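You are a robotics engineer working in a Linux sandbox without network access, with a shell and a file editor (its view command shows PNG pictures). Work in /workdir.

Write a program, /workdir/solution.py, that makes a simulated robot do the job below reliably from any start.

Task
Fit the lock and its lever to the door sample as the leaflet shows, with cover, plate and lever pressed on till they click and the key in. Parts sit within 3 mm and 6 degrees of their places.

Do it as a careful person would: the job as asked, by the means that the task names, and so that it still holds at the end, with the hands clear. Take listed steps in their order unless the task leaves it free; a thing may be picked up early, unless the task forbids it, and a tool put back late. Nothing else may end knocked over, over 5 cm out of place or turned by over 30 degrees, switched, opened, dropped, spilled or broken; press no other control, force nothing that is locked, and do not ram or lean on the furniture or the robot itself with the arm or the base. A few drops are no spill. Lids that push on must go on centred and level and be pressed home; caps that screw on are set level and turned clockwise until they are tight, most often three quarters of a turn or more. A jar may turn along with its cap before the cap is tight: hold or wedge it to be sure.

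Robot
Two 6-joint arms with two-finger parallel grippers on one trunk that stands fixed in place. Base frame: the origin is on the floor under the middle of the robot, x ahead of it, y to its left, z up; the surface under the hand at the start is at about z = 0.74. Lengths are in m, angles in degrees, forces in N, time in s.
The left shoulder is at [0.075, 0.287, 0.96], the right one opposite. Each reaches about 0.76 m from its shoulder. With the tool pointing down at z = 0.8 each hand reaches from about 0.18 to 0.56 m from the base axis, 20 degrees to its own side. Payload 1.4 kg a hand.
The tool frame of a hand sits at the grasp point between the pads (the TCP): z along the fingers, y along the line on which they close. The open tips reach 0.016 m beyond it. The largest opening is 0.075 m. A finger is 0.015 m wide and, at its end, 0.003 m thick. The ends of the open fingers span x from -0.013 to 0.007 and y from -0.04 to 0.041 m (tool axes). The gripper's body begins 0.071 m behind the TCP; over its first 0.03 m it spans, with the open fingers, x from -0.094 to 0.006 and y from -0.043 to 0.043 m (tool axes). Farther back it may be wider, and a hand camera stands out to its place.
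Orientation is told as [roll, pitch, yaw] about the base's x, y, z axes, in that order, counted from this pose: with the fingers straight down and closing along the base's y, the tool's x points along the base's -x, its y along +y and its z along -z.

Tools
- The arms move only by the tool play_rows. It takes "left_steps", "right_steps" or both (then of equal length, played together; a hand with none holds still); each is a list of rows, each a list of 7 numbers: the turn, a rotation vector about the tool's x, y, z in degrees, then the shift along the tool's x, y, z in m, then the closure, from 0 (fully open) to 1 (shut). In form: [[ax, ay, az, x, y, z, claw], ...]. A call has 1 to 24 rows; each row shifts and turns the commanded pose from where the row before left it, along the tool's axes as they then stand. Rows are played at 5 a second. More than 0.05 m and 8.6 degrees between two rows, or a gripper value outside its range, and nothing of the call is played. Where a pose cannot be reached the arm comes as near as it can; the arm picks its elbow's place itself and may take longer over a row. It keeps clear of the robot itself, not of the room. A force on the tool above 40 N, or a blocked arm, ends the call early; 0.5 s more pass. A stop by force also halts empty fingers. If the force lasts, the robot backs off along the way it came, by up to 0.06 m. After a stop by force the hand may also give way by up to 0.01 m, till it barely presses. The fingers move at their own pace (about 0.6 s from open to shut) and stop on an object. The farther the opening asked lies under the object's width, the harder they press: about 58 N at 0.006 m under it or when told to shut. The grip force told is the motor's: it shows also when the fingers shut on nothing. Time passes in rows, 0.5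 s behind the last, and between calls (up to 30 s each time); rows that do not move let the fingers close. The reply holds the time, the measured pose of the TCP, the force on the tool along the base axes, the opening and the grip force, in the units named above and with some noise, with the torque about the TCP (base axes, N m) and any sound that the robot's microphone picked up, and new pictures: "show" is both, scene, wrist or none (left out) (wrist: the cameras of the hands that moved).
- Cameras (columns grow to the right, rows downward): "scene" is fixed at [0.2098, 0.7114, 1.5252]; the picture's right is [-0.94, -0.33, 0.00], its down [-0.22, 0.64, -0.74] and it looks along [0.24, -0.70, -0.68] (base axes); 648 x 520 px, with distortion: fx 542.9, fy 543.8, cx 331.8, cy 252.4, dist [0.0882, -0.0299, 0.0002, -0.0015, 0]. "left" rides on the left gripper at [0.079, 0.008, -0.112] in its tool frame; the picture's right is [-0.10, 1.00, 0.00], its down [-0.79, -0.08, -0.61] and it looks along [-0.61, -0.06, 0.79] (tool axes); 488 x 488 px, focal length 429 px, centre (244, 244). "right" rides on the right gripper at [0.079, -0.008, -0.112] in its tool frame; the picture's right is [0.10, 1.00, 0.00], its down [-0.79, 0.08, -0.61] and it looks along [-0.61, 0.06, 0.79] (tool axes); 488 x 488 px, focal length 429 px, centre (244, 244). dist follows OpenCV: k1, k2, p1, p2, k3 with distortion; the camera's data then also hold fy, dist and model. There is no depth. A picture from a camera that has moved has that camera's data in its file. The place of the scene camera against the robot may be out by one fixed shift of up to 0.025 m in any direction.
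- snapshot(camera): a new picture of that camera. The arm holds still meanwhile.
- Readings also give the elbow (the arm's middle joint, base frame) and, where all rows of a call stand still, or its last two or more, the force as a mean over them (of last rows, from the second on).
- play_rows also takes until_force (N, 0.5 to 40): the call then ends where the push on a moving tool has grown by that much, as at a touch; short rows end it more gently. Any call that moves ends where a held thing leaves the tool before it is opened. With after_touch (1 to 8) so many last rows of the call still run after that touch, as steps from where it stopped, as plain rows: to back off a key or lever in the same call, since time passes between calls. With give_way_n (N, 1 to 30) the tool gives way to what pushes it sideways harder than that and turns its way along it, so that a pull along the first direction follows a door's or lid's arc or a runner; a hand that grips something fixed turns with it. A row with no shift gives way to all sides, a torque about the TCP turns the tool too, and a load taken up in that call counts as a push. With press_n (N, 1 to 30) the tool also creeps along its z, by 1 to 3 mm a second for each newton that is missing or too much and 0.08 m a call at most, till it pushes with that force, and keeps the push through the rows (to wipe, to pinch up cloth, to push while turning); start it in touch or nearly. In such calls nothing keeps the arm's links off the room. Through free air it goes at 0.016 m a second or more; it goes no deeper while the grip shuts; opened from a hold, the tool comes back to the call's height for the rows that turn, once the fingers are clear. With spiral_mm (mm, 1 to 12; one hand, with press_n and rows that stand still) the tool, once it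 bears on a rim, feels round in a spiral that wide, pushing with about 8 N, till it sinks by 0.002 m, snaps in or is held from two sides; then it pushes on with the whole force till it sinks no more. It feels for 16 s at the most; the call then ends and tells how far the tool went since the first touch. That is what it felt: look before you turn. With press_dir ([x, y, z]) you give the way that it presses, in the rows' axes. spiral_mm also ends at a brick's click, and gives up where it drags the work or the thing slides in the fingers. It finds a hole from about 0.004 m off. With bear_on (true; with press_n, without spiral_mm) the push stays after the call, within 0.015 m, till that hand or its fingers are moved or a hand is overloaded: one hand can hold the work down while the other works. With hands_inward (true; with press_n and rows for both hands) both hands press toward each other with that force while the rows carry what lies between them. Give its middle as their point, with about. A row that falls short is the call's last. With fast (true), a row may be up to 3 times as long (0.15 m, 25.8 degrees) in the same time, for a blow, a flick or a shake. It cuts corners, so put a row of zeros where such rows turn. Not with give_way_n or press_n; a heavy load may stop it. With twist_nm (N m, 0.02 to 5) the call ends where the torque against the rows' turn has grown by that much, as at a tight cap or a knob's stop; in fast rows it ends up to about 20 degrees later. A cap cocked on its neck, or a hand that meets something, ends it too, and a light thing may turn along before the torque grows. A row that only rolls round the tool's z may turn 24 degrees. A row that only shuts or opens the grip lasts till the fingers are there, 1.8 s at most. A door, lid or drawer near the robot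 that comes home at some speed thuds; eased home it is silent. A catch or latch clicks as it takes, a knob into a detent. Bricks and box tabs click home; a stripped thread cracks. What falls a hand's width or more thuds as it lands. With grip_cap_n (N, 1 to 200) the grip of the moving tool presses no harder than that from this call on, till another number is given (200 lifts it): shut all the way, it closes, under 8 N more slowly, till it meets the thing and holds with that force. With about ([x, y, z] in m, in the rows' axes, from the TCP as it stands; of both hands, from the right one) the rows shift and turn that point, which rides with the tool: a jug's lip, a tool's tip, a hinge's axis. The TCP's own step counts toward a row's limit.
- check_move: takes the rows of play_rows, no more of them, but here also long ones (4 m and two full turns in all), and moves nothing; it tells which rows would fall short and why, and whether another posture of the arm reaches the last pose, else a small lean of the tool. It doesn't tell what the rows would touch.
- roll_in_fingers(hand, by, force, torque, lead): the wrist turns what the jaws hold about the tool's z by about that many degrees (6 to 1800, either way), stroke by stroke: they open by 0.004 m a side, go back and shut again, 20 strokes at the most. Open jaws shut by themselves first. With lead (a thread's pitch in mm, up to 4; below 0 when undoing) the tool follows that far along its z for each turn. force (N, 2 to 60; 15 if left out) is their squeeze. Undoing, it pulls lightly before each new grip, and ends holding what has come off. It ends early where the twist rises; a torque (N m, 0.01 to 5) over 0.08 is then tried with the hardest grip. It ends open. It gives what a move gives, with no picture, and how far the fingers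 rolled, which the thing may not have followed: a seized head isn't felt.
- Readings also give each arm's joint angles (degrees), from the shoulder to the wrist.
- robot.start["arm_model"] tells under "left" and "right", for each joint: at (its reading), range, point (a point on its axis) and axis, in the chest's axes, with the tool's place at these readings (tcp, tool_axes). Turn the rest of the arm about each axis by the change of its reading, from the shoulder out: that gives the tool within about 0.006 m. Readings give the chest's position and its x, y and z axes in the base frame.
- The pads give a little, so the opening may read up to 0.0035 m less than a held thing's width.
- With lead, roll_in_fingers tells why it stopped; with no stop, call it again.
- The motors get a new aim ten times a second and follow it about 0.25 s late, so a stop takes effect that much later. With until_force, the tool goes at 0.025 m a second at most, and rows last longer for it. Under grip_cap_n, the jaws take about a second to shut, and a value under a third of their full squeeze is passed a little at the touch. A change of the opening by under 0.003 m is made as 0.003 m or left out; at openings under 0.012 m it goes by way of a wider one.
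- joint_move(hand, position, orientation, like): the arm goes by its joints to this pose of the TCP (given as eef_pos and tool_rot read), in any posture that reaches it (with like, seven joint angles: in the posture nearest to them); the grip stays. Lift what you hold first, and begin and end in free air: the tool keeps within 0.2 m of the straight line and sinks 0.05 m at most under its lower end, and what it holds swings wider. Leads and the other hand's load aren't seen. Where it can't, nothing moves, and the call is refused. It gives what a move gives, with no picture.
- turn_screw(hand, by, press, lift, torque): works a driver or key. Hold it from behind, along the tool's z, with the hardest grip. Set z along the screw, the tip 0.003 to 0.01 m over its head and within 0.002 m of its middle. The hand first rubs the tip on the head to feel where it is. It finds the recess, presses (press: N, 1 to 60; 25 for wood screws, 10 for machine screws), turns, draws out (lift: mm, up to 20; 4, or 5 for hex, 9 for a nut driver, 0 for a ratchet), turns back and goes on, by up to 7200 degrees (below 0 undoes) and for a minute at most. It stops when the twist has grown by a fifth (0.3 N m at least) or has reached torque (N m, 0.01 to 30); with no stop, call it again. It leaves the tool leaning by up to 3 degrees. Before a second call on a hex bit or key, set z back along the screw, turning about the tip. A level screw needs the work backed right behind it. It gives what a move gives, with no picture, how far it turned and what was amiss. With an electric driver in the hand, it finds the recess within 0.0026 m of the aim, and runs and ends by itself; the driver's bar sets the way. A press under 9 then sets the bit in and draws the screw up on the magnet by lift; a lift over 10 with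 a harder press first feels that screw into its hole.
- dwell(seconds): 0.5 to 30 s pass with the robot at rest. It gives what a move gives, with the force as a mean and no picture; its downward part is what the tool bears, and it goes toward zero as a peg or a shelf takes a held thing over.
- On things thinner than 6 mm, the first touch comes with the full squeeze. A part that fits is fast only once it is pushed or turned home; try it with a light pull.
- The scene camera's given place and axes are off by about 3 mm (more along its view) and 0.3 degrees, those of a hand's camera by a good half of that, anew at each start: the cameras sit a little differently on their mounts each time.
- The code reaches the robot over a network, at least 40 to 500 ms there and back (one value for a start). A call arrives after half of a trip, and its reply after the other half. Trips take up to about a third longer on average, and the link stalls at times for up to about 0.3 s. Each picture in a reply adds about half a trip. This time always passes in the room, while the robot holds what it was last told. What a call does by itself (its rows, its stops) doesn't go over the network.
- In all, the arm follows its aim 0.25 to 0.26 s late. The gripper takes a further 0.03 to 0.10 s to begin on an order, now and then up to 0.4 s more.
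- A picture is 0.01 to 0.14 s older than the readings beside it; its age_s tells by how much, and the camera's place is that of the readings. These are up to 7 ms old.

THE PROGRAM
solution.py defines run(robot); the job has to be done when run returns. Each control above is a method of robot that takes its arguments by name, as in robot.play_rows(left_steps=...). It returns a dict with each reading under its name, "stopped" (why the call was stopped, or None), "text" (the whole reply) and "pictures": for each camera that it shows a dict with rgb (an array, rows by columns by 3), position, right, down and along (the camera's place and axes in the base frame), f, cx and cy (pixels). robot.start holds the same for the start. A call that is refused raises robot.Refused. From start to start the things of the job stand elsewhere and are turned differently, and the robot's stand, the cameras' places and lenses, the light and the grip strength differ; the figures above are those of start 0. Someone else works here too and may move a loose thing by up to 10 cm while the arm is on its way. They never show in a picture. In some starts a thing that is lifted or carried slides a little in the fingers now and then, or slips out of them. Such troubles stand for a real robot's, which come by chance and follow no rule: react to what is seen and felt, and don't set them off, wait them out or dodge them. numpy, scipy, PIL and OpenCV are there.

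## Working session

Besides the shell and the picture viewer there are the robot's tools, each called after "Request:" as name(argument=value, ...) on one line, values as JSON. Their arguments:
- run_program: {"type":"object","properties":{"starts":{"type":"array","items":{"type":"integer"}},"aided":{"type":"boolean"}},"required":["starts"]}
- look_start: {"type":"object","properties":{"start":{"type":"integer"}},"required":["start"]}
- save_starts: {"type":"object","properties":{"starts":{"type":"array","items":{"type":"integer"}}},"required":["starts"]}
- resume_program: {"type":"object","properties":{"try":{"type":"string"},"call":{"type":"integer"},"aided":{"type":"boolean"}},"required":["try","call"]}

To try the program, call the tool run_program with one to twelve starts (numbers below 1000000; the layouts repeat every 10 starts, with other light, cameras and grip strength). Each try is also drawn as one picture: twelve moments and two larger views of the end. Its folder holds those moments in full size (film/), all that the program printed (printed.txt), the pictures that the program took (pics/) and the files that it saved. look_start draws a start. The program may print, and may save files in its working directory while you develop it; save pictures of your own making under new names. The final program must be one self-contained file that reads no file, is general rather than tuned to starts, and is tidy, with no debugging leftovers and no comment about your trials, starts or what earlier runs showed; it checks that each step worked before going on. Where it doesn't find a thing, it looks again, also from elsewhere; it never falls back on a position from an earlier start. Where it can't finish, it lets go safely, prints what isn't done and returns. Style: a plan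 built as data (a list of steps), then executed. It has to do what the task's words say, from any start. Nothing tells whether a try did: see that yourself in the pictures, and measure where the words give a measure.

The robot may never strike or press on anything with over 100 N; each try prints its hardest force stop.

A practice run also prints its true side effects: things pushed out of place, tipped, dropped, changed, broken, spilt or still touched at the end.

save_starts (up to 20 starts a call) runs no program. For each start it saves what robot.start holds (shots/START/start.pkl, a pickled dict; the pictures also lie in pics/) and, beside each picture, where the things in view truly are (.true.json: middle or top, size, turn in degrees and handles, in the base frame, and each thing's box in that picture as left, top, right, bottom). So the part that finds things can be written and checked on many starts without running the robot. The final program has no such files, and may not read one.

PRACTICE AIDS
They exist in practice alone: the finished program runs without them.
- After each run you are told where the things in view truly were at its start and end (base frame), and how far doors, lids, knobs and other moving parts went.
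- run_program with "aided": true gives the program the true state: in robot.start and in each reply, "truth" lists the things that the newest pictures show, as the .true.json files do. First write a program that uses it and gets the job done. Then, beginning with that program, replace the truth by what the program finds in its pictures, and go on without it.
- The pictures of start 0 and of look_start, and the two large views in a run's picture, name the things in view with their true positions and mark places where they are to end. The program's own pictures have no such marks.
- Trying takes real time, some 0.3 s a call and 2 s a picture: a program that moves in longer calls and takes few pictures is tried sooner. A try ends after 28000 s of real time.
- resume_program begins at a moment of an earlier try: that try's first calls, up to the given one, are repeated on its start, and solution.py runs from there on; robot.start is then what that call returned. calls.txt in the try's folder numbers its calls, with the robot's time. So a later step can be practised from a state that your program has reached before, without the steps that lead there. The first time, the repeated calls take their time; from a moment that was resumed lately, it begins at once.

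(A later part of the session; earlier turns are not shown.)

```bash
cd /workdir && cat src/g_arms.py src/h_parts.py src/i_search.py
```

```text
# ---------------------------------------------------------------- moving

class Setback(Exception):
    """A step did not go as it should."""


class Missing(Setback):
    """A thing is not where it was believed to be."""


class Moved(Setback):
    """A thing was found away from where it was believed to be."""


def downward(azimuth, lean):
    """Tool axes with level closing: straight down, leaned forward by some degrees, turned to an azimuth."""
    return turn(Z, azimuth) @ turn(Y, -lean) @ np.diag([-1.0, 1, -1])


def eased(count):
    """Shares of a way for rows that start and stop gently."""
    t = np.arange(1, count + 1) / count
    return t - 0.6 * np.sin(2 * np.pi * t) / (2 * np.pi)


class Arms:
    """Moves the hands to true poses along ways that are clear of all that is known.

    The joints are springs with friction. So an arm's aim leads its joints by what its load and
    the wanted push bend them, by a learnt bias and by the play that friction leaves.
    """

    OPEN = 0.075
    PLAY = np.array([0.35, 0.65, 0.55, 0.6, 0.6, 0.45])
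    TRAIL = np.array([0.2, 0.3, 0.12, 0.2, 0.28, 0.2])

    def __init__(self, robot, eyes):
        self.robot, self.eyes, self.belief = robot, eyes, eyes.belief
        self.chains = self.belief.chains
        self.claw = {hand: 0.0 for hand in HANDS}
        self.held = {hand: None for hand in HANDS}
        self.width = {hand: 0.0 for hand in HANDS}
        self.clicks = 0
        self.weight = {hand: (0.0, 0 * Z) for hand in HANDS}
        self.bias = {hand: np.zeros(6) for hand in HANDS}
        self.idle_bias, self.trail = dict(self.bias), dict(self.bias)
        self.push = {hand: 0 * Z for hand in HANDS}
        self.point = dict(self.push)
        self.aim = {hand: self.belief.q[hand].copy() for hand in HANDS}
        self.absorb(robot.start)

    def absorb(self, reply):
        self.reply = reply
        for hand in HANDS:
            self.belief.moved(hand, read_pose(reply, hand), self.trail[hand])
            self.belief.give[hand] = self.aim[hand] - self.belief.q[hand] - self.bias[hand]
            self.eyes.opening[hand] = reply[hand + "_gripper_width"]
        return reply

    def listen(self, reply):
        heard = " ".join(line for line in reply["text"].splitlines() if line.startswith("heard"))
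        self.clicks += "snap" in heard or "click" in heard

    def send(self, hand, rows, **options):
        """Plays rows and makes sure that what was held is still there."""
        reply = self.absorb(self.robot.play_rows(**{hand + "_steps": rows}, **options))
        self.listen(reply)
        if reply["stopped"] or "out of reach" in reply["text"]:
            self.aim[hand], self.push[hand] = self.steady(hand, self.belief.q[hand]), 0 * Z
            self.absorb(reply)
        name = self.held[hand]
        if name and ("left the tool" in (reply["stopped"] or "") or self.eyes.opening[hand] < 0.4 * self.width[hand]):
            self.release(hand, "table")
            raise Missing("the %s slipped out of the fingers" % name)
        return reply

    def release(self, hand, parent):
        """Takes note that the hand no longer bears what it held."""
        self.belief.hang(self.held[hand], parent)
        self.held[hand], self.width[hand] = None, 0.0
        self.weight[hand], self.bias[hand] = (0.0, 0 * Z), self.idle_bias[hand]

    def picture(self, hand):
        reply = self.robot.snapshot(camera=hand)
        self.listen(reply)
        return self.eyes.open_picture(hand, reply["pictures"][hand])

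    def as_read(self, hand, q):
        """What the joints will read in free air when they truly stand so."""
        weight, middle = self.weight[hand]
        q = q - self.belief.offsets(hand, q)
        return q + FLEX * self.bending(hand, q, weight * Z, middle) if weight else q

    def margin(self, hand, tool):
        chain = self.chains[hand]
        return chain.margin(chain.joints(tool) - np.degrees(self.belief.errors[hand][:6]))

    def within_reach(self, hand, tool, most=10):
        """The pose leaned about its TCP as little as it takes to keep off the joints' limits."""
        across = np.cross(Z, unit((tool[:3, 3] - self.chains[hand].base) * (1, 1, 0)))
        leaned = [pose(tool[:3, 3], turn(across, lean) @ tool[:3, :3]) for lean in sorted(range(-most, most + 1), key=abs)]
        return next((option for option in leaned if self.margin(hand, option) > 4), tool)

    def bending(self, hand, q, force, point, torque=0 * Z):
        """The degrees by which the joints give when the tool bears with a force at one of its points."""
        tool, points, lines = self.chains[hand].links(q + np.degrees(self.belief.errors[hand][:6]))
        return np.degrees((np.cross(lines, carry(tool, point) - points) @ force + lines @ torque) / STIFFNESS)

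    def steady(self, hand, q):
        """The aim that holds the arm at these joints in free air."""
        weight, middle = self.weight[hand]
        return q + self.bias[hand] + self.bending(hand, q, weight * Z, middle)

    def weigh(self, hand, middle):
        """Learns the weight of what the hand carries from how far the arm sags."""
        q = self.belief.q[hand]
        per_newton = self.bending(hand, q, Z, middle) / self.PLAY
        sag = (self.aim[hand] - q - self.idle_bias[hand]) / self.PLAY
        self.weight[hand] = per_newton @ sag / (per_newton @ per_newton), middle
        self.bias[hand] = self.idle_bias[hand]
        return self.weight[hand][0]

    def lag(self, hand):
        return self.aim[hand] - self.steady(hand, self.belief.q[hand])

    def play(self, hand, aims, free=True):
        """Plays rows through these aims. In free air, what friction can't explain goes into the bias."""
        chain, rows, reached = self.chains[hand], [], []
        for aim in aims:
            before = reached[-1] if reached else self.aim[hand]
            aim = np.clip(aim, chain.limits[:, 0] + 1, chain.limits[:, 1] - 1)
            count = 1 + int(max(np.divide(apart(chain.tool(before), chain.tool(aim)), (0.04, 7))))
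            for a, b in zip(np.linspace(before, aim, count + 1), np.linspace(before, aim, count + 1)[1:]):
                step = six_of(inv(chain.tool(a)) @ chain.tool(b))
                rows.append([*np.degrees(step[3:]).tolist(), *step[:3].tolist(), self.claw[hand]])
                reached.append(b)
        for first in range(0, len(rows), 24):
            self.aim[hand] = reached[first:first + 24][-1]
            reply = self.send(hand, rows[first:first + 24])
            if reply["stopped"] or "out of reach" in reply["text"]:
                return reply
        if free:
            lag = self.lag(hand) - self.trail[hand]
            self.bias[hand] = self.bias[hand] + lag - 0.45 * np.clip(lag, -self.PLAY, self.PLAY)
        return reply

    def follow(self, hand, path, force=0 * Z, point=0 * Z, free=True):
        """Leads the joints along a path of readings, while a point of the tool comes to bear with a force."""
        aims, before = [], self.belief.q[hand]
        lag = self.trail[hand]
        for q, push in zip(path, np.linspace(self.push[hand], force, len(path) + 1)[1:]):
            lag = np.clip(lag + 1.5 * (q - before), -self.TRAIL, self.TRAIL)
            aims.append(self.steady(hand, q) + lag + (1 + FLEX) * self.bending(hand, q, push, point if force.any() else self.point[hand]))
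            before = q
        self.trail[hand], self.push[hand], self.point[hand] = lag, force, point
        return self.play(hand, aims, free and not force.any())

    def shove(self, hand, force):
        """Adds a force to the push for a moment."""
        harder = self.aim[hand] + (1 + FLEX) * self.bending(hand, self.belief.q[hand], force, self.point[hand])
        return self.play(hand, [harder, harder, self.aim[hand]], free=False)

    def fingers(self, hand, opening):
        self.claw[hand] = float(np.clip(1 - opening / self.OPEN, 0, 1))
        return self.play(hand, [self.aim[hand]] * 3, free=False)

    def trace(self, hand, poses, **options):
        """Goes through these poses, a row for each."""
        return self.follow(hand, [self.as_read(hand, self.chains[hand].joints(tool)) for tool in poses], **options)

    def glide(self, hand, tool, pace=0.012, rows=2, **options):
        """Goes in a straight line, by about `pace` a row."""
        start = self.belief.place(hand)
        distance, angle = apart(start, tool)
        spin = rotvec(inv(start) @ tool)
        shares = eased(rows + int(max(distance / pace, angle / 3.5)))
        poses = [shifted(start @ pose(axes=rot(t * spin)), t * (tool - start)[:3, 3]) for t in shares]
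        return self.trace(hand, poses, **options)

    # -- room

    def bodies(self, hand, q, opening, load):
        """The shapes of an arm, and of a load given as (shape, pose in the tool), where these joints put them."""
        tool, points, lines = self.chains[hand].links(q)
        back = unit(points[2] - points[3])
        found = [(hand_shape(round(opening / 0.002) * 0.002), tool),
                 (forearm_shape(), pose(points[3], np.c_[np.cross(lines[3], back), lines[3], back]))]
        return found + ([(load[0], tool @ load[1])] if load else [])

    def load(self, hand):
        name = self.held[hand]
        return name and (self.eyes.shapes[name], self.belief.local[name])

    def obstacles(self, hand, without=()):
        names = [name for name in self.eyes.shapes if name not in (*without, *self.held.values())]
        return [(self.eyes.shapes[name], self.belief.place(name)) for name in names]

    def other_arm(self, hand):
        other = HANDS[hand == "left"]
        return self.bodies(other, self.belief.joints(other), self.eyes.opening[other], self.load(other))

    def room(self, bodies, obstacles, table=True, limit=0.03):
        """The least room between these bodies and the obstacles, up to a limit."""
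        least = limit
        for shape, place in bodies:
            if table:
                least = min(least, carry(inv(self.belief.place("table")) @ place, shape.cloud)[:, 2].min())
            least = min([least] + [gap(shape, place, *obstacle, limit) for obstacle in obstacles])
        return least

    def admits(self, hand, tool, room=0.01):
        """Whether the open hand reaches a pose and has this much room there."""
        bodies = self.bodies(hand, self.chains[hand].joints(tool), self.OPEN, self.load(hand))
        return self.margin(hand, tool) > 3 and self.room(bodies, self.obstacles(hand), limit=room) >= room

    def up(self):
        return self.belief.place("table")[:3, 2]

    def raised(self, hand, q, degrees):
        """Joints that swing the arm up from the shoulder and keep the tool's pitch as far as they can."""
        return q + (0, -degrees, 0, min(degrees, max(self.chains[hand].limits[3, 1] - 6 - q[3], 0)), 0, 0)

    def route(self, hand, goal):
        """Joint waypoints to a goal; the way is lifted as much as it takes to be clear."""
        start = self.belief.joints(hand)
        obstacles = self.obstacles(hand) + self.other_arm(hand)
        opening = max(self.eyes.opening[hand], self.OPEN * (1 - self.claw[hand]))

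        def room(q):
            return self.room(self.bodies(hand, q, opening, self.load(hand)), obstacles)
        ends = [(q, min(room(q), 0.025) - 0.003) for q in (start, goal)]
        best = (-np.inf, None)
        for first, last in ((0, 0), (6, 6), (12, 12), (18, 6), (6, 18), (20, 20), (30, 30), (42, 42)):
            way = [start, self.raised(hand, start, first), self.raised(hand, goal, last), goal]
            worst = np.inf
            for a, b in zip(way, way[1:]):
                for q in np.linspace(a, b, 2 + int(np.abs((b - a) * (1, 1, 0.7, 0.5, 0.4, 0.4)).max() / 3))[1:]:
                    needed = min([0.022] + [near + 0.0015 * np.abs(q - end).max() for end, near in ends])
                    worst = min(worst, room(q) - needed) if worst > best[0] else worst
            if worst > best[0]:
                best = worst, way
            if worst >= 0:
                break
        if best[0] < -0.014:
            raise Setback("no clear way for the %s hand" % hand)
        return best[1]

    def travel(self, hand, tool, pace=1.0):
        """Goes through free air by the joints."""
        chain = self.chains[hand]
        way = [self.as_read(hand, q) for q in self.route(hand, chain.joints(tool))]
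        fine = np.vstack([np.linspace(a, b, 40) for a, b in zip(way, way[1:])])
        poses = [chain.tool(q) for q in fine]
        costs = np.cumsum([0] + [max(np.divide(apart(a, b), (0.028, 4.8))) + 1e-9 for a, b in zip(poses, poses[1:])])
        marks = eased(2 + int(costs[-1] / pace)) * costs[-1]
        path = list(np.array([np.interp(marks, costs, column) for column in fine.T]).T)
        reply = self.follow(hand, path + path[-1:])
        if reply["stopped"]:
            raise Setback("the %s hand was stopped on its way: %s" % (hand, reply["stopped"]))
        distance, angle = apart(self.belief.place(hand), tool)
        if distance > 0.006 or angle > 2:
            self.glide(hand, tool)

    def polar(self, hand, radius, azimuth, height, lean):
        """A tool pose by its distance from the arm's base and its azimuth, counted outward."""
        azimuth *= 1 if hand == "left" else -1
        place = self.chains[hand].base * (1, 1, 0) + turn(Z, azimuth) @ (radius, 0, TABLE + height)
        return pose(place, downward(azimuth, lean))

    def park(self, hand):
        home = self.polar(hand, 0.19, 20, 0.28, 3)
        if apart(self.belief.place(hand), home)[0] > 0.03:
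            self.travel(hand, home)


# ---------------------------------------------------------------- the parts, their seats and their grips

class Grip:
    """A way to hold a part: the tool's pose in the part's frame and the point between the pads."""

    def __init__(self, tool, point, width, cost, way, tolerance):
        self.tool, self.point, self.width, self.cost = tool, np.array(point) * MM, width * MM, cost
        self.way, self.tolerance = way, np.array(tolerance) * MM


def grips_from_above(point, width, azimuths, cost=0.0, ahead=2.0, leans=range(-15, 60, 5)):
    """Grips with level closing that bring the fingertips' lowest corner down to a point."""
    found = []
    for azimuth in azimuths:
        for lean in leans:
            axes = downward(azimuth, lean)
            corner = min(((7, 0, 16), (-5, 0, 15)), key=lambda tip: (axes @ tip)[2])
            place = np.add(point, turn(Z, azimuth) @ X * -ahead * np.sign(lean + 5)) - axes @ corner
            found.append(Grip(pose(place * MM, axes), point, width, cost + 0.12 * abs(lean - 5), -Z, (1.3, 1.3, 1.2)))
    return found


def lock_grips():
    """Grips from the front: one pad under the forend, the other over it with its tip on the case."""
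    found = []
    for dip in range(14, 23, 2):
        along, _, up = turn(Y, dip).T
        for y in (-30, -17, -4):
            lower, upper = np.array([-55, y, -9.8]), np.array([-52, y, 9.8])
            tip = lower + along * (13.5 + (upper - lower) @ along)
            width = max((upper - lower) @ up, (7 - tip[2]) / up[2] - 0.5)
            for swing in range(-16, 25, 4):
                for side in (-1, 1):
                    axes = turn(Y, dip) @ turn(Z, swing) @ np.c_[side * Y, side * Z, X]
                    place = tip + up * width / 2 - axes @ (1, 0, 15.5)
                    cost = 0.35 * (dip - 14) ** 2 + 0.1 * abs(swing) + 0.15 * (y + 30)
                    found.append(Grip(pose(place * MM, axes), (lower + upper) / 2, width, cost, along, (3, 2.5, 1.0)))
    return found


class Part:
    """How a part is taken and fitted. Lengths are given in millimetres, the seat in the door's frame.

    The part is lifted by `lift` to get free and starts `standoff` before its seat. Its `tip` may
    catch at the distances `catches`, and over the last `snap` it has to be pressed. A part with
    an `entry` pose goes in askew at first.
    """

    def __init__(self, name, seat, grips, lift, standoff, tip=(0, 0, 0), catches=(), snap=0, turns=(0,), twists=True,
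                 way=-Z, slack=14, weight=0.3, middle=(0, 0, 0), entry=None):
        self.name, self.grips, self.turns, self.twists = name, grips, turns, twists
        self.seat, self.way, self.weight = pose(np.array(seat) * MM), way, weight
        self.askew, self.entry = entry is not None, np.eye(4) if entry is None else entry
        self.lift, self.standoff, self.snap, self.slack = lift * MM, standoff * MM, snap * MM, slack * MM
        self.tip, self.middle, self.catches = np.array(tip) * MM, np.array(middle) * MM, np.array(catches) * MM


LEADING_CORNER = np.array([24.7, -112.3, 0])
LOCK_DEPTH = 76.6


def parts():
    all_round = range(0, 360, 15)
    return {part.name: part for part in [
        Part("lock", (0, 0, -19.8), lock_grips(), 30, 85, way=X, slack=20, weight=4.4, middle=(-18, -30, 0),
             entry=about(LEADING_CORNER, turn(Z, 3) @ turn(Y, 3))),
        Part("cylinder", (0, -72, 13.3),
             grips_from_above((0, -3, -10.5), 17, (90, 270)) + grips_from_above((0, -8, -10.5), 33, (0, 180), 3)
             + grips_from_above((0, -1, -10.5), 17, (80, 100, 260, 280), 6),
             15, 60, (0, -6, -68), (54.7, 41.9), weight=2.3, middle=(0, -6, -34)),
        Part("spindle", (0, 0, 37), grips_from_above((0, 0, -18), 8, range(0, 360, 90)),
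             32, 60, (0, 0, -92), (55, 42.2), turns=range(0, 360, 90), middle=(0, 0, -46)),
        Part("rose", (0, 0, 7.7), grips_from_above((0, 0, -6), 50, all_round),
             18, 52, (0, 0, -7.8), (38, 10), turns=(0, 180), slack=20),
        Part("cover", (0, 0, 9), grips_from_above((0, 0, -7), 54, all_round),
             12, 43, (0, 0, -5), (30, 7.7), 4, turns=all_round, twists=False, slack=20),
        Part("plate", (0, -80.1, 8.9), grips_from_above((0, 0, -7), 54, all_round),
             12, 21, (0, 8.1, -8.9), (13.3,), 4, slack=20,
             entry=pose(2.5 * MM * Y) @ about((0, 8.1, -8.9), turn(X, -12))),
        Part("lever", (0, 0, 9), grips_from_above((0, 0, 28), 19, (0, 180)),
             32, 35, (0, 0, 0), (28.5,), 8, weight=1.5, middle=(45, 0, 45)),
        Part("key", (0, -72, 43),
             grips_from_above((0, 0, -16), 5.2, (90, 270)) + grips_from_above((0, 0, -16), 24.6, (0, 180), 3),
             32, 33, (0, 0, -56), (26.3,)),
    ]}


ON_HOLDER = {"spindle": (spindle_shape, (-40, 75, 67), 0), "rose": (rose_shape, (30, 60, 7.7), 0),
             "lever": (lever_shape, (19.7, -60, 0), 2.2), "key": (key_shape, (-40, -60, 30), 0)}


# ---------------------------------------------------------------- looking

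class Lookout:
    """Takes the cameras to where they see what is wanted."""

    SURVEY = [(0.33, -35, 0.33, 20), (0.42, -33, 0.26, 24), (0.33, 8, 0.33, 20), (0.2, 10, 0.27, 3), (0.2, -40, 0.27, 3)]
    FARTHER = [(0.3, 25, 0.3, 8), (0.42, 20, 0.3, 18), (0.42, -8, 0.3, 18), (0.14, -15, 0.3, -5), (0.22, 50, 0.3, 0),
               (0.3, -60, 0.3, 8), (0.28, -15, 0.24, 5)]

    def __init__(self, arms):
        self.arms, self.eyes, self.belief = arms, arms.eyes, arms.belief
        self.calibrated = set()

    def landmarks(self, picture):
        for name in ("door", "holder"):
            if name in self.eyes.shapes:
                self.eyes.see(picture, name, quality=0.5, count=45)

    def look(self, hand, *names, **options):
        """Takes a picture and fits the landmarks and the named things. Gives the last one's fit."""
        picture = self.arms.picture(hand)
        self.landmarks(picture)
        return [None, *[self.eyes.see(picture, name, **options) for name in names]][-1]

    def confirm(self, hand, name):
        """Looks whether a thing is where it is believed to be. One on the table may have shifted or be turned."""
        picture = self.arms.picture(hand)
        self.landmarks(picture)
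        fit = self.eyes.see(picture, name, (spread(0.5, 0.3), spread(2, 1.5)), 0.5)
        if self.belief.parent[name] == "table" and (not fit or name == "cylinder" and fit.quality < 0.66):
            x, y = self.belief.local[name][:2, 3]
            if self.spot(picture, name, (x - 0.12, x + 0.12, y - 0.12, y + 0.12), fit.quality + 0.05 if fit else 0):
                return
        if not fit:
            raise Missing("the %s is not where it was" % name)

    def calibrate(self, picture):
        """Ties an arm's errors to the door sample by a first sight of it."""
        self.eyes.see_fingers(picture)
        fits = self.eyes.candidates(picture, "door", (0.4, 0.72, -0.2, 0.2))
        if not fits or not self.eyes.convincing("door", fits[0]):
            return
        if "door" in self.eyes.shapes:
            self.belief.learn(picture.camera, "door", fits[0].place, fits[0].information, fits[0].pull)
        else:
            self.eyes.settle(picture, "door", fits[0])
            self.eyes.add("stand", stand_shape(), "door", np.eye(4), spread(0, 0))
        self.calibrated.add(picture.hand)

    def spot(self, picture, name, area=BENCH, quality=0.0):
        """Searches a picture for a thing that rests on the table and enters it if it is there."""
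        if name == "cover" and "holder" not in self.eyes.shapes:
            return False
        blockers = [(shape, place, 0.008) for shape, place, _ in self.eyes.blockers(picture, name)]
        fits = [fit for fit in self.eyes.candidates(picture, name, area) if self.eyes.convincing(name, fit)
                and fit.quality > quality and (name != "cover" or picture.unblocked(fit.place[None, :3, 3], blockers)[0])]
        note(picture, name, fits[0] if fits else Fit(np.eye(4)), -1)
        if not fits:
            return False
        self.eyes.settle(picture, name, fits[0])
        if name == "lock":
            self.eyes.add("rest", rest_shape(), "table", self.belief.local[name], spread(0, 0))
        if name == "holder":
            for key, (shape, place, droop) in ON_HOLDER.items():
                if self.belief.parent.get(key, "holder") == "holder":
                    self.eyes.add(key, shape(), "holder", pose(np.array(place) * MM, turn(Y, droop)), spread(0.6, 1.5))
        return True

    def scan(self, hand, view, names, area=BENCH):
        """Takes a picture from a viewpoint and searches it for those of the things that are not yet found."""
        self.arms.park(HANDS[hand == "left"])
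        self.arms.travel(hand, view)
        picture = self.arms.picture(hand)
        if hand in self.calibrated:
            self.landmarks(picture)
        else:
            self.calibrate(picture)
        for name in names if hand in self.calibrated else ():
            if name not in self.eyes.shapes:
                self.spot(picture, name, area)
            elif name != "holder":
                self.eyes.see(picture, name, quality=0.55, count=self.eyes.kinds[name].least[1])

    def survey(self, names):
        """Looks round with both hands till all these things are found."""
        for views in (self.SURVEY, self.FARTHER, self.SURVEY):
            for hand in HANDS[::-1]:
                for view in views:
                    if len(self.calibrated) == 2 and all(name in self.eyes.shapes for name in names):
                        return
                    self.scan(hand, self.arms.polar(hand, *view), names)
        missing = [name for name in ("door", *names) if name not in self.eyes.shapes]
        if missing or len(self.calibrated) < 2:
            raise Setback("could not find the " + ", ".join(missing or ["door"]))

    def sights(self, hand, tool, points):
        """How well the hand's camera would see each of these points from a pose of the tool."""
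        mount = self.belief.local[hand + " camera"]
        seen, eye = carry(inv(tool @ mount), points), (tool @ mount)[:3, 3]
        free = (np.abs(seen[:, :2]).max(1) < 0.48 * seen[:, 2]) & (seen[:, 2] > 0.1)
        free &= ~finger_shape(Arms.OPEN).hides(carry(inv(tool), points), mount[:3, 3], 0.006)
        for shape, place in self.arms.obstacles(hand):
            free &= ~shape.hides(carry(inv(place), points), carry(inv(place), eye))
        return free * np.minimum(0.3 / np.linalg.norm(seen, axis=1), 1) ** 3

    def find_again(self, name):
        """Searches for a thing round where it was, from the viewpoints that show most, and then everywhere."""
        x, y = self.belief.between("table", name)[0][:2, 3]
        for key in [name] + [key for key in ON_HOLDER if self.belief.parent[key] == name]:
            self.eyes.shapes.pop(key, None)
        steps = np.arange(-0.1, 0.11, 0.025)
        points = carry(self.belief.place("table"), [(x + dx, y + dy, 0.02) for dx in steps for dy in steps])
        views = [(hand, self.arms.polar(hand, *view)) for hand in HANDS for view in self.SURVEY + self.FARTHER]
        sights = [self.sights(*view, points) for view in views]
        unseen = np.ones(len(points))
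        for _ in range(6):
            best = int(np.argmax(np.dot(sights, unseen)))
            unseen *= 1 - 0.8 * sights[best]
            sights[best] = 0 * unseen
            self.scan(*views[best], [name], (x - 0.16, x + 0.16, y - 0.16, y + 0.16))
            if name in self.eyes.shapes:
                return
        self.survey([name])
```

```bash
cd /workdir && cat src/j_plan.py src/k_job.py
```

```text
# ---------------------------------------------------------------- choosing hands and grips

class Choice:
    """A hand, a grip and the pose that the part is to be brought to."""

    def __init__(self, cost, hand, grip, goal):
        self.cost, self.hand, self.grip, self.goal = cost, hand, grip, goal


class Planner:
    STANDS = ("holder", "rest")
    FITTED = ("door", "rose", "cover", "plate", "cylinder")

    def __init__(self, arms):
        self.arms, self.eyes, self.belief = arms, arms.eyes, arms.belief

    def pick_poses(self, hand, part, grip, place):
        """The tool's poses for taking a part that stands at a place: coming near, holding, lifted."""
        tool = place @ grip.tool
        near = self.arms.within_reach(hand, shifted(tool, -0.032 * place[:3, :3] @ grip.way))
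        return [near, tool, shifted(tool, (part.lift + 0.008) * Z)]

    def seat_poses(self, part, grip, seat):
        """The tool's poses for fitting a part: before its seat and in it."""
        door = self.belief.place("door")
        return [door @ shifted(seat, -part.standoff * part.way) @ part.entry @ grip.tool,
                door @ shifted(seat, -0.03 * part.way[0] * part.way) @ grip.tool]

    def strain(self, hand, poses):
        """A cost for nearing the joints' limits, without bound beyond them."""
        margin = min(self.arms.margin(hand, tool) for tool in poses)
        return np.inf if margin < 3 else 30 / margin

    def bodies(self, hand, part, grip, tool):
        """The gripper, the forearm and the part at a pose of the tool."""
        load = self.eyes.shapes[part.name], inv(grip.tool)
        return self.arms.bodies(hand, self.arms.chains[hand].joints(tool), grip.width + part.slack, load)

    def crowding(self, hand, part, grip, poses, support, without=()):
        """A cost for coming near other things, without bound at a touch. The fingertips may near the support."""
        arms = self.arms
        support = [name for name in support if self.belief.parent.get(name) in ("table", "door") and name != part.name
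                   and (name in ("door", *self.STANDS) or self.belief.parent[name] == "door")]
        obstacles = arms.obstacles(hand, (part.name, *support, *without))
        supports = [(self.eyes.shapes[name], self.belief.place(name)) for name in support if name in self.eyes.shapes]
        loose = [(self.eyes.shapes[name], self.belief.place(name)) for name in self.loose() if name not in (part.name, *without)]
        opening = round((grip.width + part.slack) / 0.002) * 0.002
        least = 0.015
        for tool in poses:
            gripper, forearm, load = self.bodies(hand, part, grip, tool)
            least = arms.room([(hand_shape(opening, False), tool), forearm], supports, limit=least - 0.002) + 0.002
            least = arms.room([gripper, forearm], obstacles, False, least)
            least = arms.room([load], loose, False, least)
            if least < 0.004:
                return np.inf
        return 0.05 / least

    def loose(self):
        """The small parts that stand on the table."""
        return [name for name in ("cylinder", "plate", "cover") if name in self.eyes.shapes and self.belief.parent[name] == "table"]

    def choose(self, part, place, without=()):
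        """The best way to bring a part from a place straight to its seat, or None."""
        options = []
        for hand in HANDS:
            for grip in part.grips:
                cost = grip.cost + self.strain(hand, [place @ grip.tool])
                if cost < np.inf:
                    cost = grip.cost + self.strain(hand, self.pick_poses(hand, part, grip, place))
                for spin in part.turns if cost < np.inf else ():
                    seat = part.seat @ flat(0, 0, 0, spin)
                    options.append(Choice(cost + self.strain(hand, self.seat_poses(part, grip, seat)), hand, grip, seat))
        best = Choice(np.inf, None, None, None)
        for option in sorted(options, key=lambda option: option.cost):
            if option.cost + 6.5 >= best.cost:
                break
            hand, grip = option.hand, option.grip
            option.cost += self.crowding(hand, part, grip, self.pick_poses(hand, part, grip, place), self.STANDS, without)
            if option.cost < best.cost:
                option.cost += self.crowding(hand, part, grip, self.seat_poses(part, grip, option.goal), self.FITTED, without)
            best = min(best, option, key=lambda choice: choice.cost)
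        return best if best.hand else None

    def swept(self, part, choice):
        """The shapes of arm and part at the poses that a choice leads through."""
        hand, grip = choice.hand, choice.grip
        poses = self.pick_poses(hand, part, grip, self.belief.place(part.name)) + self.seat_poses(part, grip, choice.goal)
        return [body for tool in poses for body in self.bodies(hand, part, grip, tool)]

    def best_grips(self, part, poses_of, support, most=16):
        """The cheapest hands and grips that manage the poses which a function gives for each."""
        ranked = sorted(((grip.cost + self.strain(hand, poses_of(hand, grip)), hand, grip) for hand in HANDS
                         for grip in part.grips), key=lambda entry: entry[0])
        found = []
        for cost, hand, grip in ranked:
            if cost < np.inf and sum(entry[1] == hand for entry in found) < most:
                cost += self.crowding(hand, part, grip, poses_of(hand, grip), support)
                if cost < np.inf:
                    found.append((cost, hand, grip))
        return found

    def detour(self, part, avoid=()):
        """The best way to stand a part on a free spot of the table from which it can be fitted, or None."""
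        place, table = self.belief.place(part.name), self.belief.place("table")
        firsts = self.best_grips(part, lambda hand, grip: self.pick_poses(hand, part, grip, place), self.STANDS)
        seconds = self.best_grips(part, lambda hand, grip: self.seat_poses(part, grip, part.seat), self.FITTED, 4)
        shape, resting = self.eyes.shapes[part.name], self.eyes.kinds[part.name].resting
        obstacles = self.arms.obstacles(None, [part.name]) + list(avoid)
        options = []
        for x in np.arange(0.28, 0.47, 0.045):
            for y in np.arange(-0.3, 0.31, 0.06):
                room = self.arms.room([(shape, table @ flat(x, y, 0, 0) @ resting)], obstacles, False, 0.07)
                for yaw in range(0, 360, 20) if room > 0.035 and firsts and seconds else ():
                    goal = flat(x, y, 0, yaw) @ resting
                    first, second = (min(((cost + self.strain(hand, [table @ goal @ grip.tool]), hand, grip)
                                          for cost, hand, grip in group), key=lambda entry: entry[0]) for group in (firsts, seconds))
                    cost = first[0] + second[0] + 0.2 / room + 5 * apart(table @ goal, place)[0]
                    options.append(Choice(cost, *first[1:], goal))
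        found = []
        for option in sorted(options, key=lambda option: option.cost)[:60]:
            if len(found) < 5 and all(apart(option.goal, other.goal)[0] > 0.01 for other in found):
                poses = self.pick_poses(option.hand, part, option.grip, table @ option.goal)
                option.cost += self.strain(option.hand, poses) + self.crowding(option.hand, part, option.grip, poses, ())
                onward = option.cost < np.inf and self.choose(part, table @ option.goal)
                if onward:
                    option.cost += onward.cost
                    found.append(option)
        return min(found, key=lambda option: option.cost, default=None)


# ---------------------------------------------------------------- the job

class Fitter:
    ATTEMPTS = 7

    def __init__(self, robot):
        self.eyes = Eyes(robot.start)
        self.arms = Arms(robot, self.eyes)
        self.lookout = Lookout(self.arms)
        self.planner = Planner(self.arms)
        self.belief = self.eyes.belief
        self.parts = parts()

    def survey(self, *names):
        for hand in HANDS:
            self.arms.park(hand)
        self.lookout.survey(names)

    def fit(self, name):
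        """Fetches a part and fits it. What has gone missing is searched for, and the step is begun again."""
        part = self.parts[name]
        for attempt in range(self.ATTEMPTS):
            try:
                choice = self.make_way(part)
                self.take(part, choice)
                mark("held " + name, choice)
                self.put_in(part, choice)
                return
            except Moved as trouble:
                note("MOVED", trouble)
            except Missing as trouble:
                note("MISSING", trouble)
                self.recover()
        raise Setback("the %s could not be fetched" % name)

    def put_in(self, part, choice):
        if part.name == "lock":
            self.slide_lock_in(choice.hand)
            self.let_go(part, choice, "door")
            self.push_lock_home(choice.hand, choice.grip)
        else:
            self.fit_from_above(part, choice.hand, choice.goal)
            self.let_go(part, choice, "door")
            self.check_seat(part, choice)

    def recover(self):
        hand, name = self.busy
        self.arms.claw[hand] = 0.0
        self.arms.glide(hand, self.arms.within_reach(hand, shifted(self.belief.place(hand), 0.03 * Z), 20))
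        self.lookout.find_again("holder" if self.belief.parent[name] == "holder" else name)

    def make_way(self, part):
        """Gives a way to fit a part. If need be, things in its way or the part itself are stood elsewhere first."""
        planner = self.planner
        for _ in range(4):
            place = self.belief.place(part.name)
            others = [name for name in planner.loose() if name != part.name]
            choice, unhindered = planner.choose(part, place), planner.choose(part, place, others)
            if choice and choice.cost < unhindered.cost + 12:
                return choice
            avoid = planner.swept(part, unhindered) if unhindered else []
            if unhindered:
                name = min(others, key=lambda key: self.arms.room(avoid, [(self.eyes.shapes[key], self.belief.place(key))], False))
            else:
                name = part.name
            detour = name in planner.loose() and planner.detour(self.parts[name], avoid)
            if choice and not detour:
                return choice
            if not detour:
                break
            self.take(self.parts[name], detour)
            self.set_down(self.parts[name], detour)
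        raise Setback("no hand can bring the %s to its place" % part.name)

    # -- taking and letting go

    def settle(self, hand, aim, tolerance, point=0 * Z, tries=8):
        """Corrects the tool's pose till one of its points is within a tolerance along each of its axes."""
        for _ in range(tries):
            off = inv(aim) @ self.belief.place(hand)
            note("  settle", (carry(off, point) - point) / MM, np.degrees(rotvec(off)))
            if (np.abs(carry(off, point) - point) < tolerance).all() and np.abs(rotvec(off)).max() < np.radians(1.2):
                return True
            self.arms.glide(hand, aim, 0.006)
        return False

    def in_fingers(self, hand, shift_mm, turn_degrees):
        """The doubt about a held thing's pose after it may have slid between the pads."""
        slopes = adjoint(inv(self.belief.local[self.arms.held[hand]]) @ pose(0.008 * Z))
        return slopes @ spread(np.array([1, 0.2, 1]) * shift_mm, np.array([0.3, 1, 0.3]) * turn_degrees) @ slopes.T

    def look_at_load(self, hand):
        """Looks how a thing sits in the fingers."""
        doubts = spread(0.5, 0.3), self.in_fingers(hand, 2.5, 3), self.in_fingers(hand, 6, 10)
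        self.lookout.look(hand, self.arms.held[hand], doubts=doubts)

    def take(self, part, choice):
        arms, belief, name, hand, grip = self.arms, self.belief, part.name, choice.hand, choice.grip
        note("TAKE", name, hand, choice.cost, grip.tool[:3, 2] * 10, grip.width)

        def aim(back=0.0, far=0.0):
            tool = belief.place(name) @ shifted(grip.tool, -back * grip.way) @ pose(-far * Z)
            return arms.within_reach(hand, tool, 10 if back else 0)

        def watch():
            self.lookout.confirm(hand, name)
            distance, angle = apart(planned, belief.place(name))
            if distance > 0.02 or angle > 12:
                raise Moved("the %s has moved" % name)
        self.busy, planned = (hand, name), belief.place(name)
        arms.park(HANDS[hand == "left"])
        arms.claw[hand] = max(0, 1 - (grip.width + part.slack) / arms.OPEN)
        far = [(back, far) for back, far in ((0.04, 0.06), (0.05, 0.035), (0.065, 0)) if arms.admits(hand, aim(back, far))]
        for view in far[:1] + [(0.028, 0)]:
            arms.travel(hand, aim(*view))
            watch()
        arms.glide(hand, aim(0.016), 0.006)
        arms.glide(hand, aim(0.005), 0.006)
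        self.settle(hand, aim(), 1.5 * grip.tolerance)
        watch()
        self.settle(hand, aim(), grip.tolerance)
        arms.idle_bias[hand] = arms.bias[hand]
        width = arms.fingers(hand, 0)[hand + "_gripper_width"]
        note("closed", width / MM, grip.width / MM)
        if not max(grip.width - 0.006, 0.4 * grip.width) < width < grip.width + 0.004:
            arms.fingers(hand, grip.width + part.slack)
            raise Missing("the fingers did not close on the %s" % name)
        belief.hang(name, hand)
        belief.loosen(name, spread(1.5, 2))
        self.eyes.shapes[name] = self.eyes.shapes[name].unshaded()
        middle = carry(belief.local[name], part.middle)
        arms.held[hand], arms.width[hand], arms.weight[hand] = name, width, (part.weight, middle)
        arms.glide(hand, shifted(belief.place(hand), (part.lift + 0.008) * arms.up()), 0.006)
        note("weight", arms.weigh(hand, middle))
        self.look_at_load(hand)
        note("in hand", six_of(inv(grip.tool) @ belief.between(name, hand)[0]))

    def let_go(self, part, choice, parent):
        """Eases the arm, opens the fingers and draws them back."""
        arms, belief, hand = self.arms, self.belief, choice.hand
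        arms.release(hand, parent)
        arms.glide(hand, belief.place(hand), rows=4, free=False)
        arms.fingers(hand, choice.grip.width + part.slack)
        way = belief.place(part.name)[:3, :3] @ choice.grip.way
        arms.glide(hand, arms.within_reach(hand, shifted(belief.place(hand), -0.032 * way)), 0.006)

    def set_down(self, part, choice):
        arms, belief, hand, name = self.arms, self.belief, choice.hand, part.name

        def aim(height):
            return belief.place("table") @ shifted(choice.goal, height * Z) @ inv(belief.local[name])
        arms.travel(hand, aim(0.02))
        self.look_at_load(hand)
        self.settle(hand, aim(0.008), 0.002)
        arms.glide(hand, aim(-0.002), 0.002, force=-(2 + part.weight) * Z, point=carry(belief.local[name], part.tip))
        self.let_go(part, choice, "table")
        place = belief.local[name]
        belief.put(name, "table", flat(*place[:2, 3], 0, yaw_of(place)) @ self.eyes.kinds[name].resting, spread((3, 3, 0.4), (0.1, 0.1, 3)))
        self.lookout.confirm(hand, name)

    # -- the lock

    def lock_tool(self, hand, depth, inset=0.0, rise=0.0, yaw=0.0, pitch=0.0):
        """The tool's pose that puts the lock's leading corner so many millimetres into the mortise."""
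        place = shifted(self.parts["lock"].seat, np.array([depth - LOCK_DEPTH, inset, rise]) * MM)
        askew = about(LEADING_CORNER, turn(Z, yaw) @ turn(Y, pitch))
        return self.belief.place("door") @ place @ askew @ inv(self.belief.local["lock"])

    def lock_corner(self):
        """Depth, inset and rise of the lock's leading corner in millimetres."""
        off = inv(self.parts["lock"].seat) @ self.belief.between("door", "lock")[0]
        corner = carry(off, LEADING_CORNER * MM) / MM - LEADING_CORNER + LOCK_DEPTH * X
        note("  corner", corner, np.degrees(rotvec(off)))
        return corner

    def catch_mortise(self, hand, offset):
        """Sets the lock's leading corner on the door's edge and slides it up or down till it drops in."""
        arms = self.arms
        corner = carry(self.belief.local["lock"], LEADING_CORNER * MM)
        arms.glide(hand, self.lock_tool(hand, 1.5, 5, offset, 3, 3), 0.003, free=False)
        depth, _, rise = self.lock_corner()
        way, strength = -np.sign(rise - offset), 0.0
        for _ in range(12):
            force = np.array([2, 0, way * strength])
            arms.glide(hand, self.lock_tool(hand, depth + 1, 5, offset, 3, 3), force=force, point=corner)
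            depth, _, rise = self.lock_corner()
            if depth > 3.5:
                return True
            way, strength = (-way, 0.3) if way * (rise - offset) > 1.5 else (way, strength + 0.4)
        return False

    def slide_lock_in(self, hand):
        """Leads the lock into the mortise, corner first, as far as the fingers can follow."""
        arms = self.arms
        corner, rear = carry(self.belief.local["lock"], np.array([LEADING_CORNER, (24.7, -30, 0)]) * MM)
        arms.travel(hand, self.lock_tool(hand, -12, 5, 25, 3, 3))
        for offset in (0, 0, -1.5, 1.5, 0, -3, 3):
            for back in (-12, -8):
                self.belief.loosen("lock", spread(0.3, 0.5))
                self.look_at_load(hand)
                arms.glide(hand, self.lock_tool(hand, back, 5, offset, 3, 3), 0.006)
            if not self.catch_mortise(hand, offset):
                continue
            depth = min(self.lock_corner()[0], 6)
            arms.glide(hand, self.lock_tool(hand, depth, -1, 0, 3, 1), rows=4, force=np.array([1.5, -1.5, 0]), point=corner)
            arms.glide(hand, self.lock_tool(hand, 14, -1, 0, 1.5), 0.002, force=np.array([2, -1, 0]), point=corner)
            for push in np.arange(2, 7, 0.5):
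                depth = self.lock_corner()[0]
                if depth > 48:
                    return
                arms.glide(hand, self.lock_tool(hand, min(depth + 15, 50)), 0.003, force=push * X, point=rear)
            arms.glide(hand, self.lock_tool(hand, -8), 0.004, force=-X, point=rear)
        raise Setback("the lock does not go into the mortise")

    def push_lock_home(self, hand, grip):
        """Pushes the forend into its recess with the shut fingers."""
        arms, belief, seat = self.arms, self.belief, self.parts["lock"].seat
        tip = np.array([1, 0, 16]) * MM

        def aim(out, y):
            place = carry(seat, np.array([-55 - out, y, 0]) * MM) - grip.tool[:3, :3] @ tip
            return belief.place("door") @ pose(place, grip.tool[:3, :3])
        arms.fingers(hand, 0.002)
        for y in (-30, -45, -12, -30):
            belief.loosen("lock", spread((2, 0.5, 0.5), 0.3))
            self.lookout.look(hand, "lock")
            out = LOCK_DEPTH - self.lock_corner()[0]
            self.settle(hand, aim(out + 6, y), 0.002)
            arms.glide(hand, aim(out - 2, y), 0.004, free=False)
            arms.glide(hand, aim(0, y), 0.003, force=2.5 * X, point=tip)
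            note("  tip", (inv(aim(0, y)) @ belief.place(hand))[:3, 3] / MM)
            arms.glide(hand, aim(0, y), rows=5, force=9 * X, point=tip)
            arms.glide(hand, belief.place(hand), rows=4, force=X, point=tip)
            short = (aim(0, y) - belief.place(hand))[0, 3]
            note("  short", short / MM)
            arms.glide(hand, aim(30, y), 0.006)
            belief.put("lock", "door", shifted(seat, -max(short, 0) * X), spread((2, 0.5, 0.4), 0.2))
            self.lookout.look(hand, "lock")
            if short < 0.002 and self.lock_corner()[0] > LOCK_DEPTH - 3.5:
                belief.put("lock", "door", seat, spread(0.3, 0.1))
                return
        raise Setback("the lock does not go home")

    # -- the parts that go in from above

    def over_seat(self, part, seat, height, twist=0.0):
        """The tool's pose that holds a part at a height over its seat."""
        place = shifted(seat, height * Z) @ about(part.tip / MM, turn(Z, twist))
        return self.belief.place("door") @ place @ inv(self.belief.local[part.name])

    def off_seat(self, part, seat):
        """How far the part's tip is from its place, along the door's axes."""
        place = self.belief.between("door", part.name)[0]
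        off = carry(place, part.tip) - carry(seat, part.tip)
        note("  off", off / MM, np.degrees(rotvec(place @ inv(seat))))
        return off

    def hover(self, part, hand, seat):
        """Brings a part just over where it goes in, by sight."""
        for height in (part.standoff + 0.004, part.standoff, part.catches[0] + 0.004):
            self.look_at_load(hand)
            aim = self.over_seat(part, seat @ part.entry, height)
            self.settle(hand, aim, 0.0015, carry(self.belief.local[part.name], part.tip), 3)

    def hook_on(self, part, hand, seat):
        """Sets a tilted part on, draws its low end against what it goes over, and levels it."""
        tip, height = carry(self.belief.local[part.name], part.tip), part.catches[0] - 0.0015
        for entry, force in ((part.entry, (0, 0, -1.2)), (part.entry, (0, -2.9, -1.5)), (np.eye(4), (0, -2, -2))):
            self.arms.glide(hand, self.over_seat(part, seat @ entry, height - 0.001), 0.003, 4, force=np.array(force), point=tip)
            height = self.off_seat(part, seat)[2]
        return height < part.catches[0] - 0.0025

    def feel_in(self, part, hand, seat):
        """Lowers a part with a light push. Where it catches, it is nudged and twisted about till it sinks."""
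        arms = self.arms
        tip = carry(self.belief.local[part.name], part.tip)
        if not part.askew:
            arms.glide(hand, self.over_seat(part, seat, part.catches[0] - 0.0025), 0.002, free=False)
        elif not self.hook_on(part, hand, seat):
            return False
        lowest, stalls, strength = part.catches[0], 0, 0.0
        while stalls < 14:
            *aside, height = self.off_seat(part, seat)
            if np.hypot(*aside) > 0.007 or height < -0.006:
                return False
            if height < part.snap + 0.0015:
                return True
            if height < lowest - 0.002:
                lowest, stalls, strength = height, 0, 0.0
                goal = max([height - 0.015, -0.002] + [catch - 0.002 for catch in part.catches if catch < height - 0.001])
                arms.glide(hand, self.over_seat(part, seat, goal), 0.003, 3, force=-0.6 * Z, point=tip)
                continue
            stalls += 1
            strength = np.clip(strength + (0.35 if np.hypot(*aside) < 0.002 else -0.2), 0, 2.5)
            nudge_way = unit(np.array([np.cos(2.4 * stalls), np.sin(2.4 * stalls)]) - np.divide(aside, 0.0012))
            twist = part.twists * min(0.4 * (stalls - 1), 3.5) * np.sin(1.9 * stalls)
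            force = np.r_[strength * nudge_way, -1.3 - 0.1 * stalls]
            arms.glide(hand, self.over_seat(part, seat, height - 0.001, twist), 0.003, 4, force=force, point=tip)
        return False

    def press(self, part, hand, seat):
        """Bears on a held part. One that has to click gets ever harder shoves till it does."""
        arms, point, clicks = self.arms, self.belief.local[part.name][:3, 3], self.arms.clicks
        for force in (12, 16, 20, 24, 28, 32, 35) if part.snap else (0,):
            aim = self.over_seat(part, seat, self.off_seat(part, seat)[2] - 0.001)
            arms.glide(hand, aim, rows=4, force=-(8 if part.snap else 3) * arms.up(), point=point)
            if force:
                arms.shove(hand, (8 - force) * arms.up())
                note("  shove", force)
            if arms.clicks > clicks:
                return True
        return not part.snap

    def fit_from_above(self, part, hand, seat):
        arms = self.arms
        arms.travel(hand, self.over_seat(part, seat @ part.entry, part.standoff + 0.012))
        for aside in ((0, 0), (0, 0), (-1.2, 0), (1.2, 0), (0, 1.2), (0, -1.2)):
            clicks, aim = arms.clicks, shifted(seat, np.r_[aside, 0] * MM)
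            self.hover(part, hand, aim)
            if self.feel_in(part, hand, aim) and (part.snap and arms.clicks > clicks or self.press(part, hand, seat)):
                return
            note("AGAIN")
            arms.glide(hand, self.belief.place(hand), rows=4, free=False)
            rise = part.standoff + 0.008 - self.off_seat(part, seat)[2]
            arms.glide(hand, shifted(self.belief.place(hand), rise * arms.up()), 0.004, free=False)
            arms.glide(hand, self.over_seat(part, seat @ part.entry, part.standoff + 0.008), 0.004)
            self.belief.loosen(part.name, self.in_fingers(hand, 1.5, 2))
        raise Setback("the %s does not go in" % part.name)

    def check_seat(self, part, choice):
        """Looks whether a part that was let go sits in its place."""
        self.belief.put(part.name, "door", choice.goal, spread((0.4, 0.4, 1.5), (0.5, 0.5, 2)))
        seen = self.lookout.look(choice.hand, part.name, doubts=(spread(0.5, 0.3), spread((0.5, 0.5, 5), 1)))
        if not seen or self.off_seat(part, choice.goal)[2] > 0.003:
            raise Setback("the %s does not sit in its place" % part.name)


def mark(*what):
    pass
```

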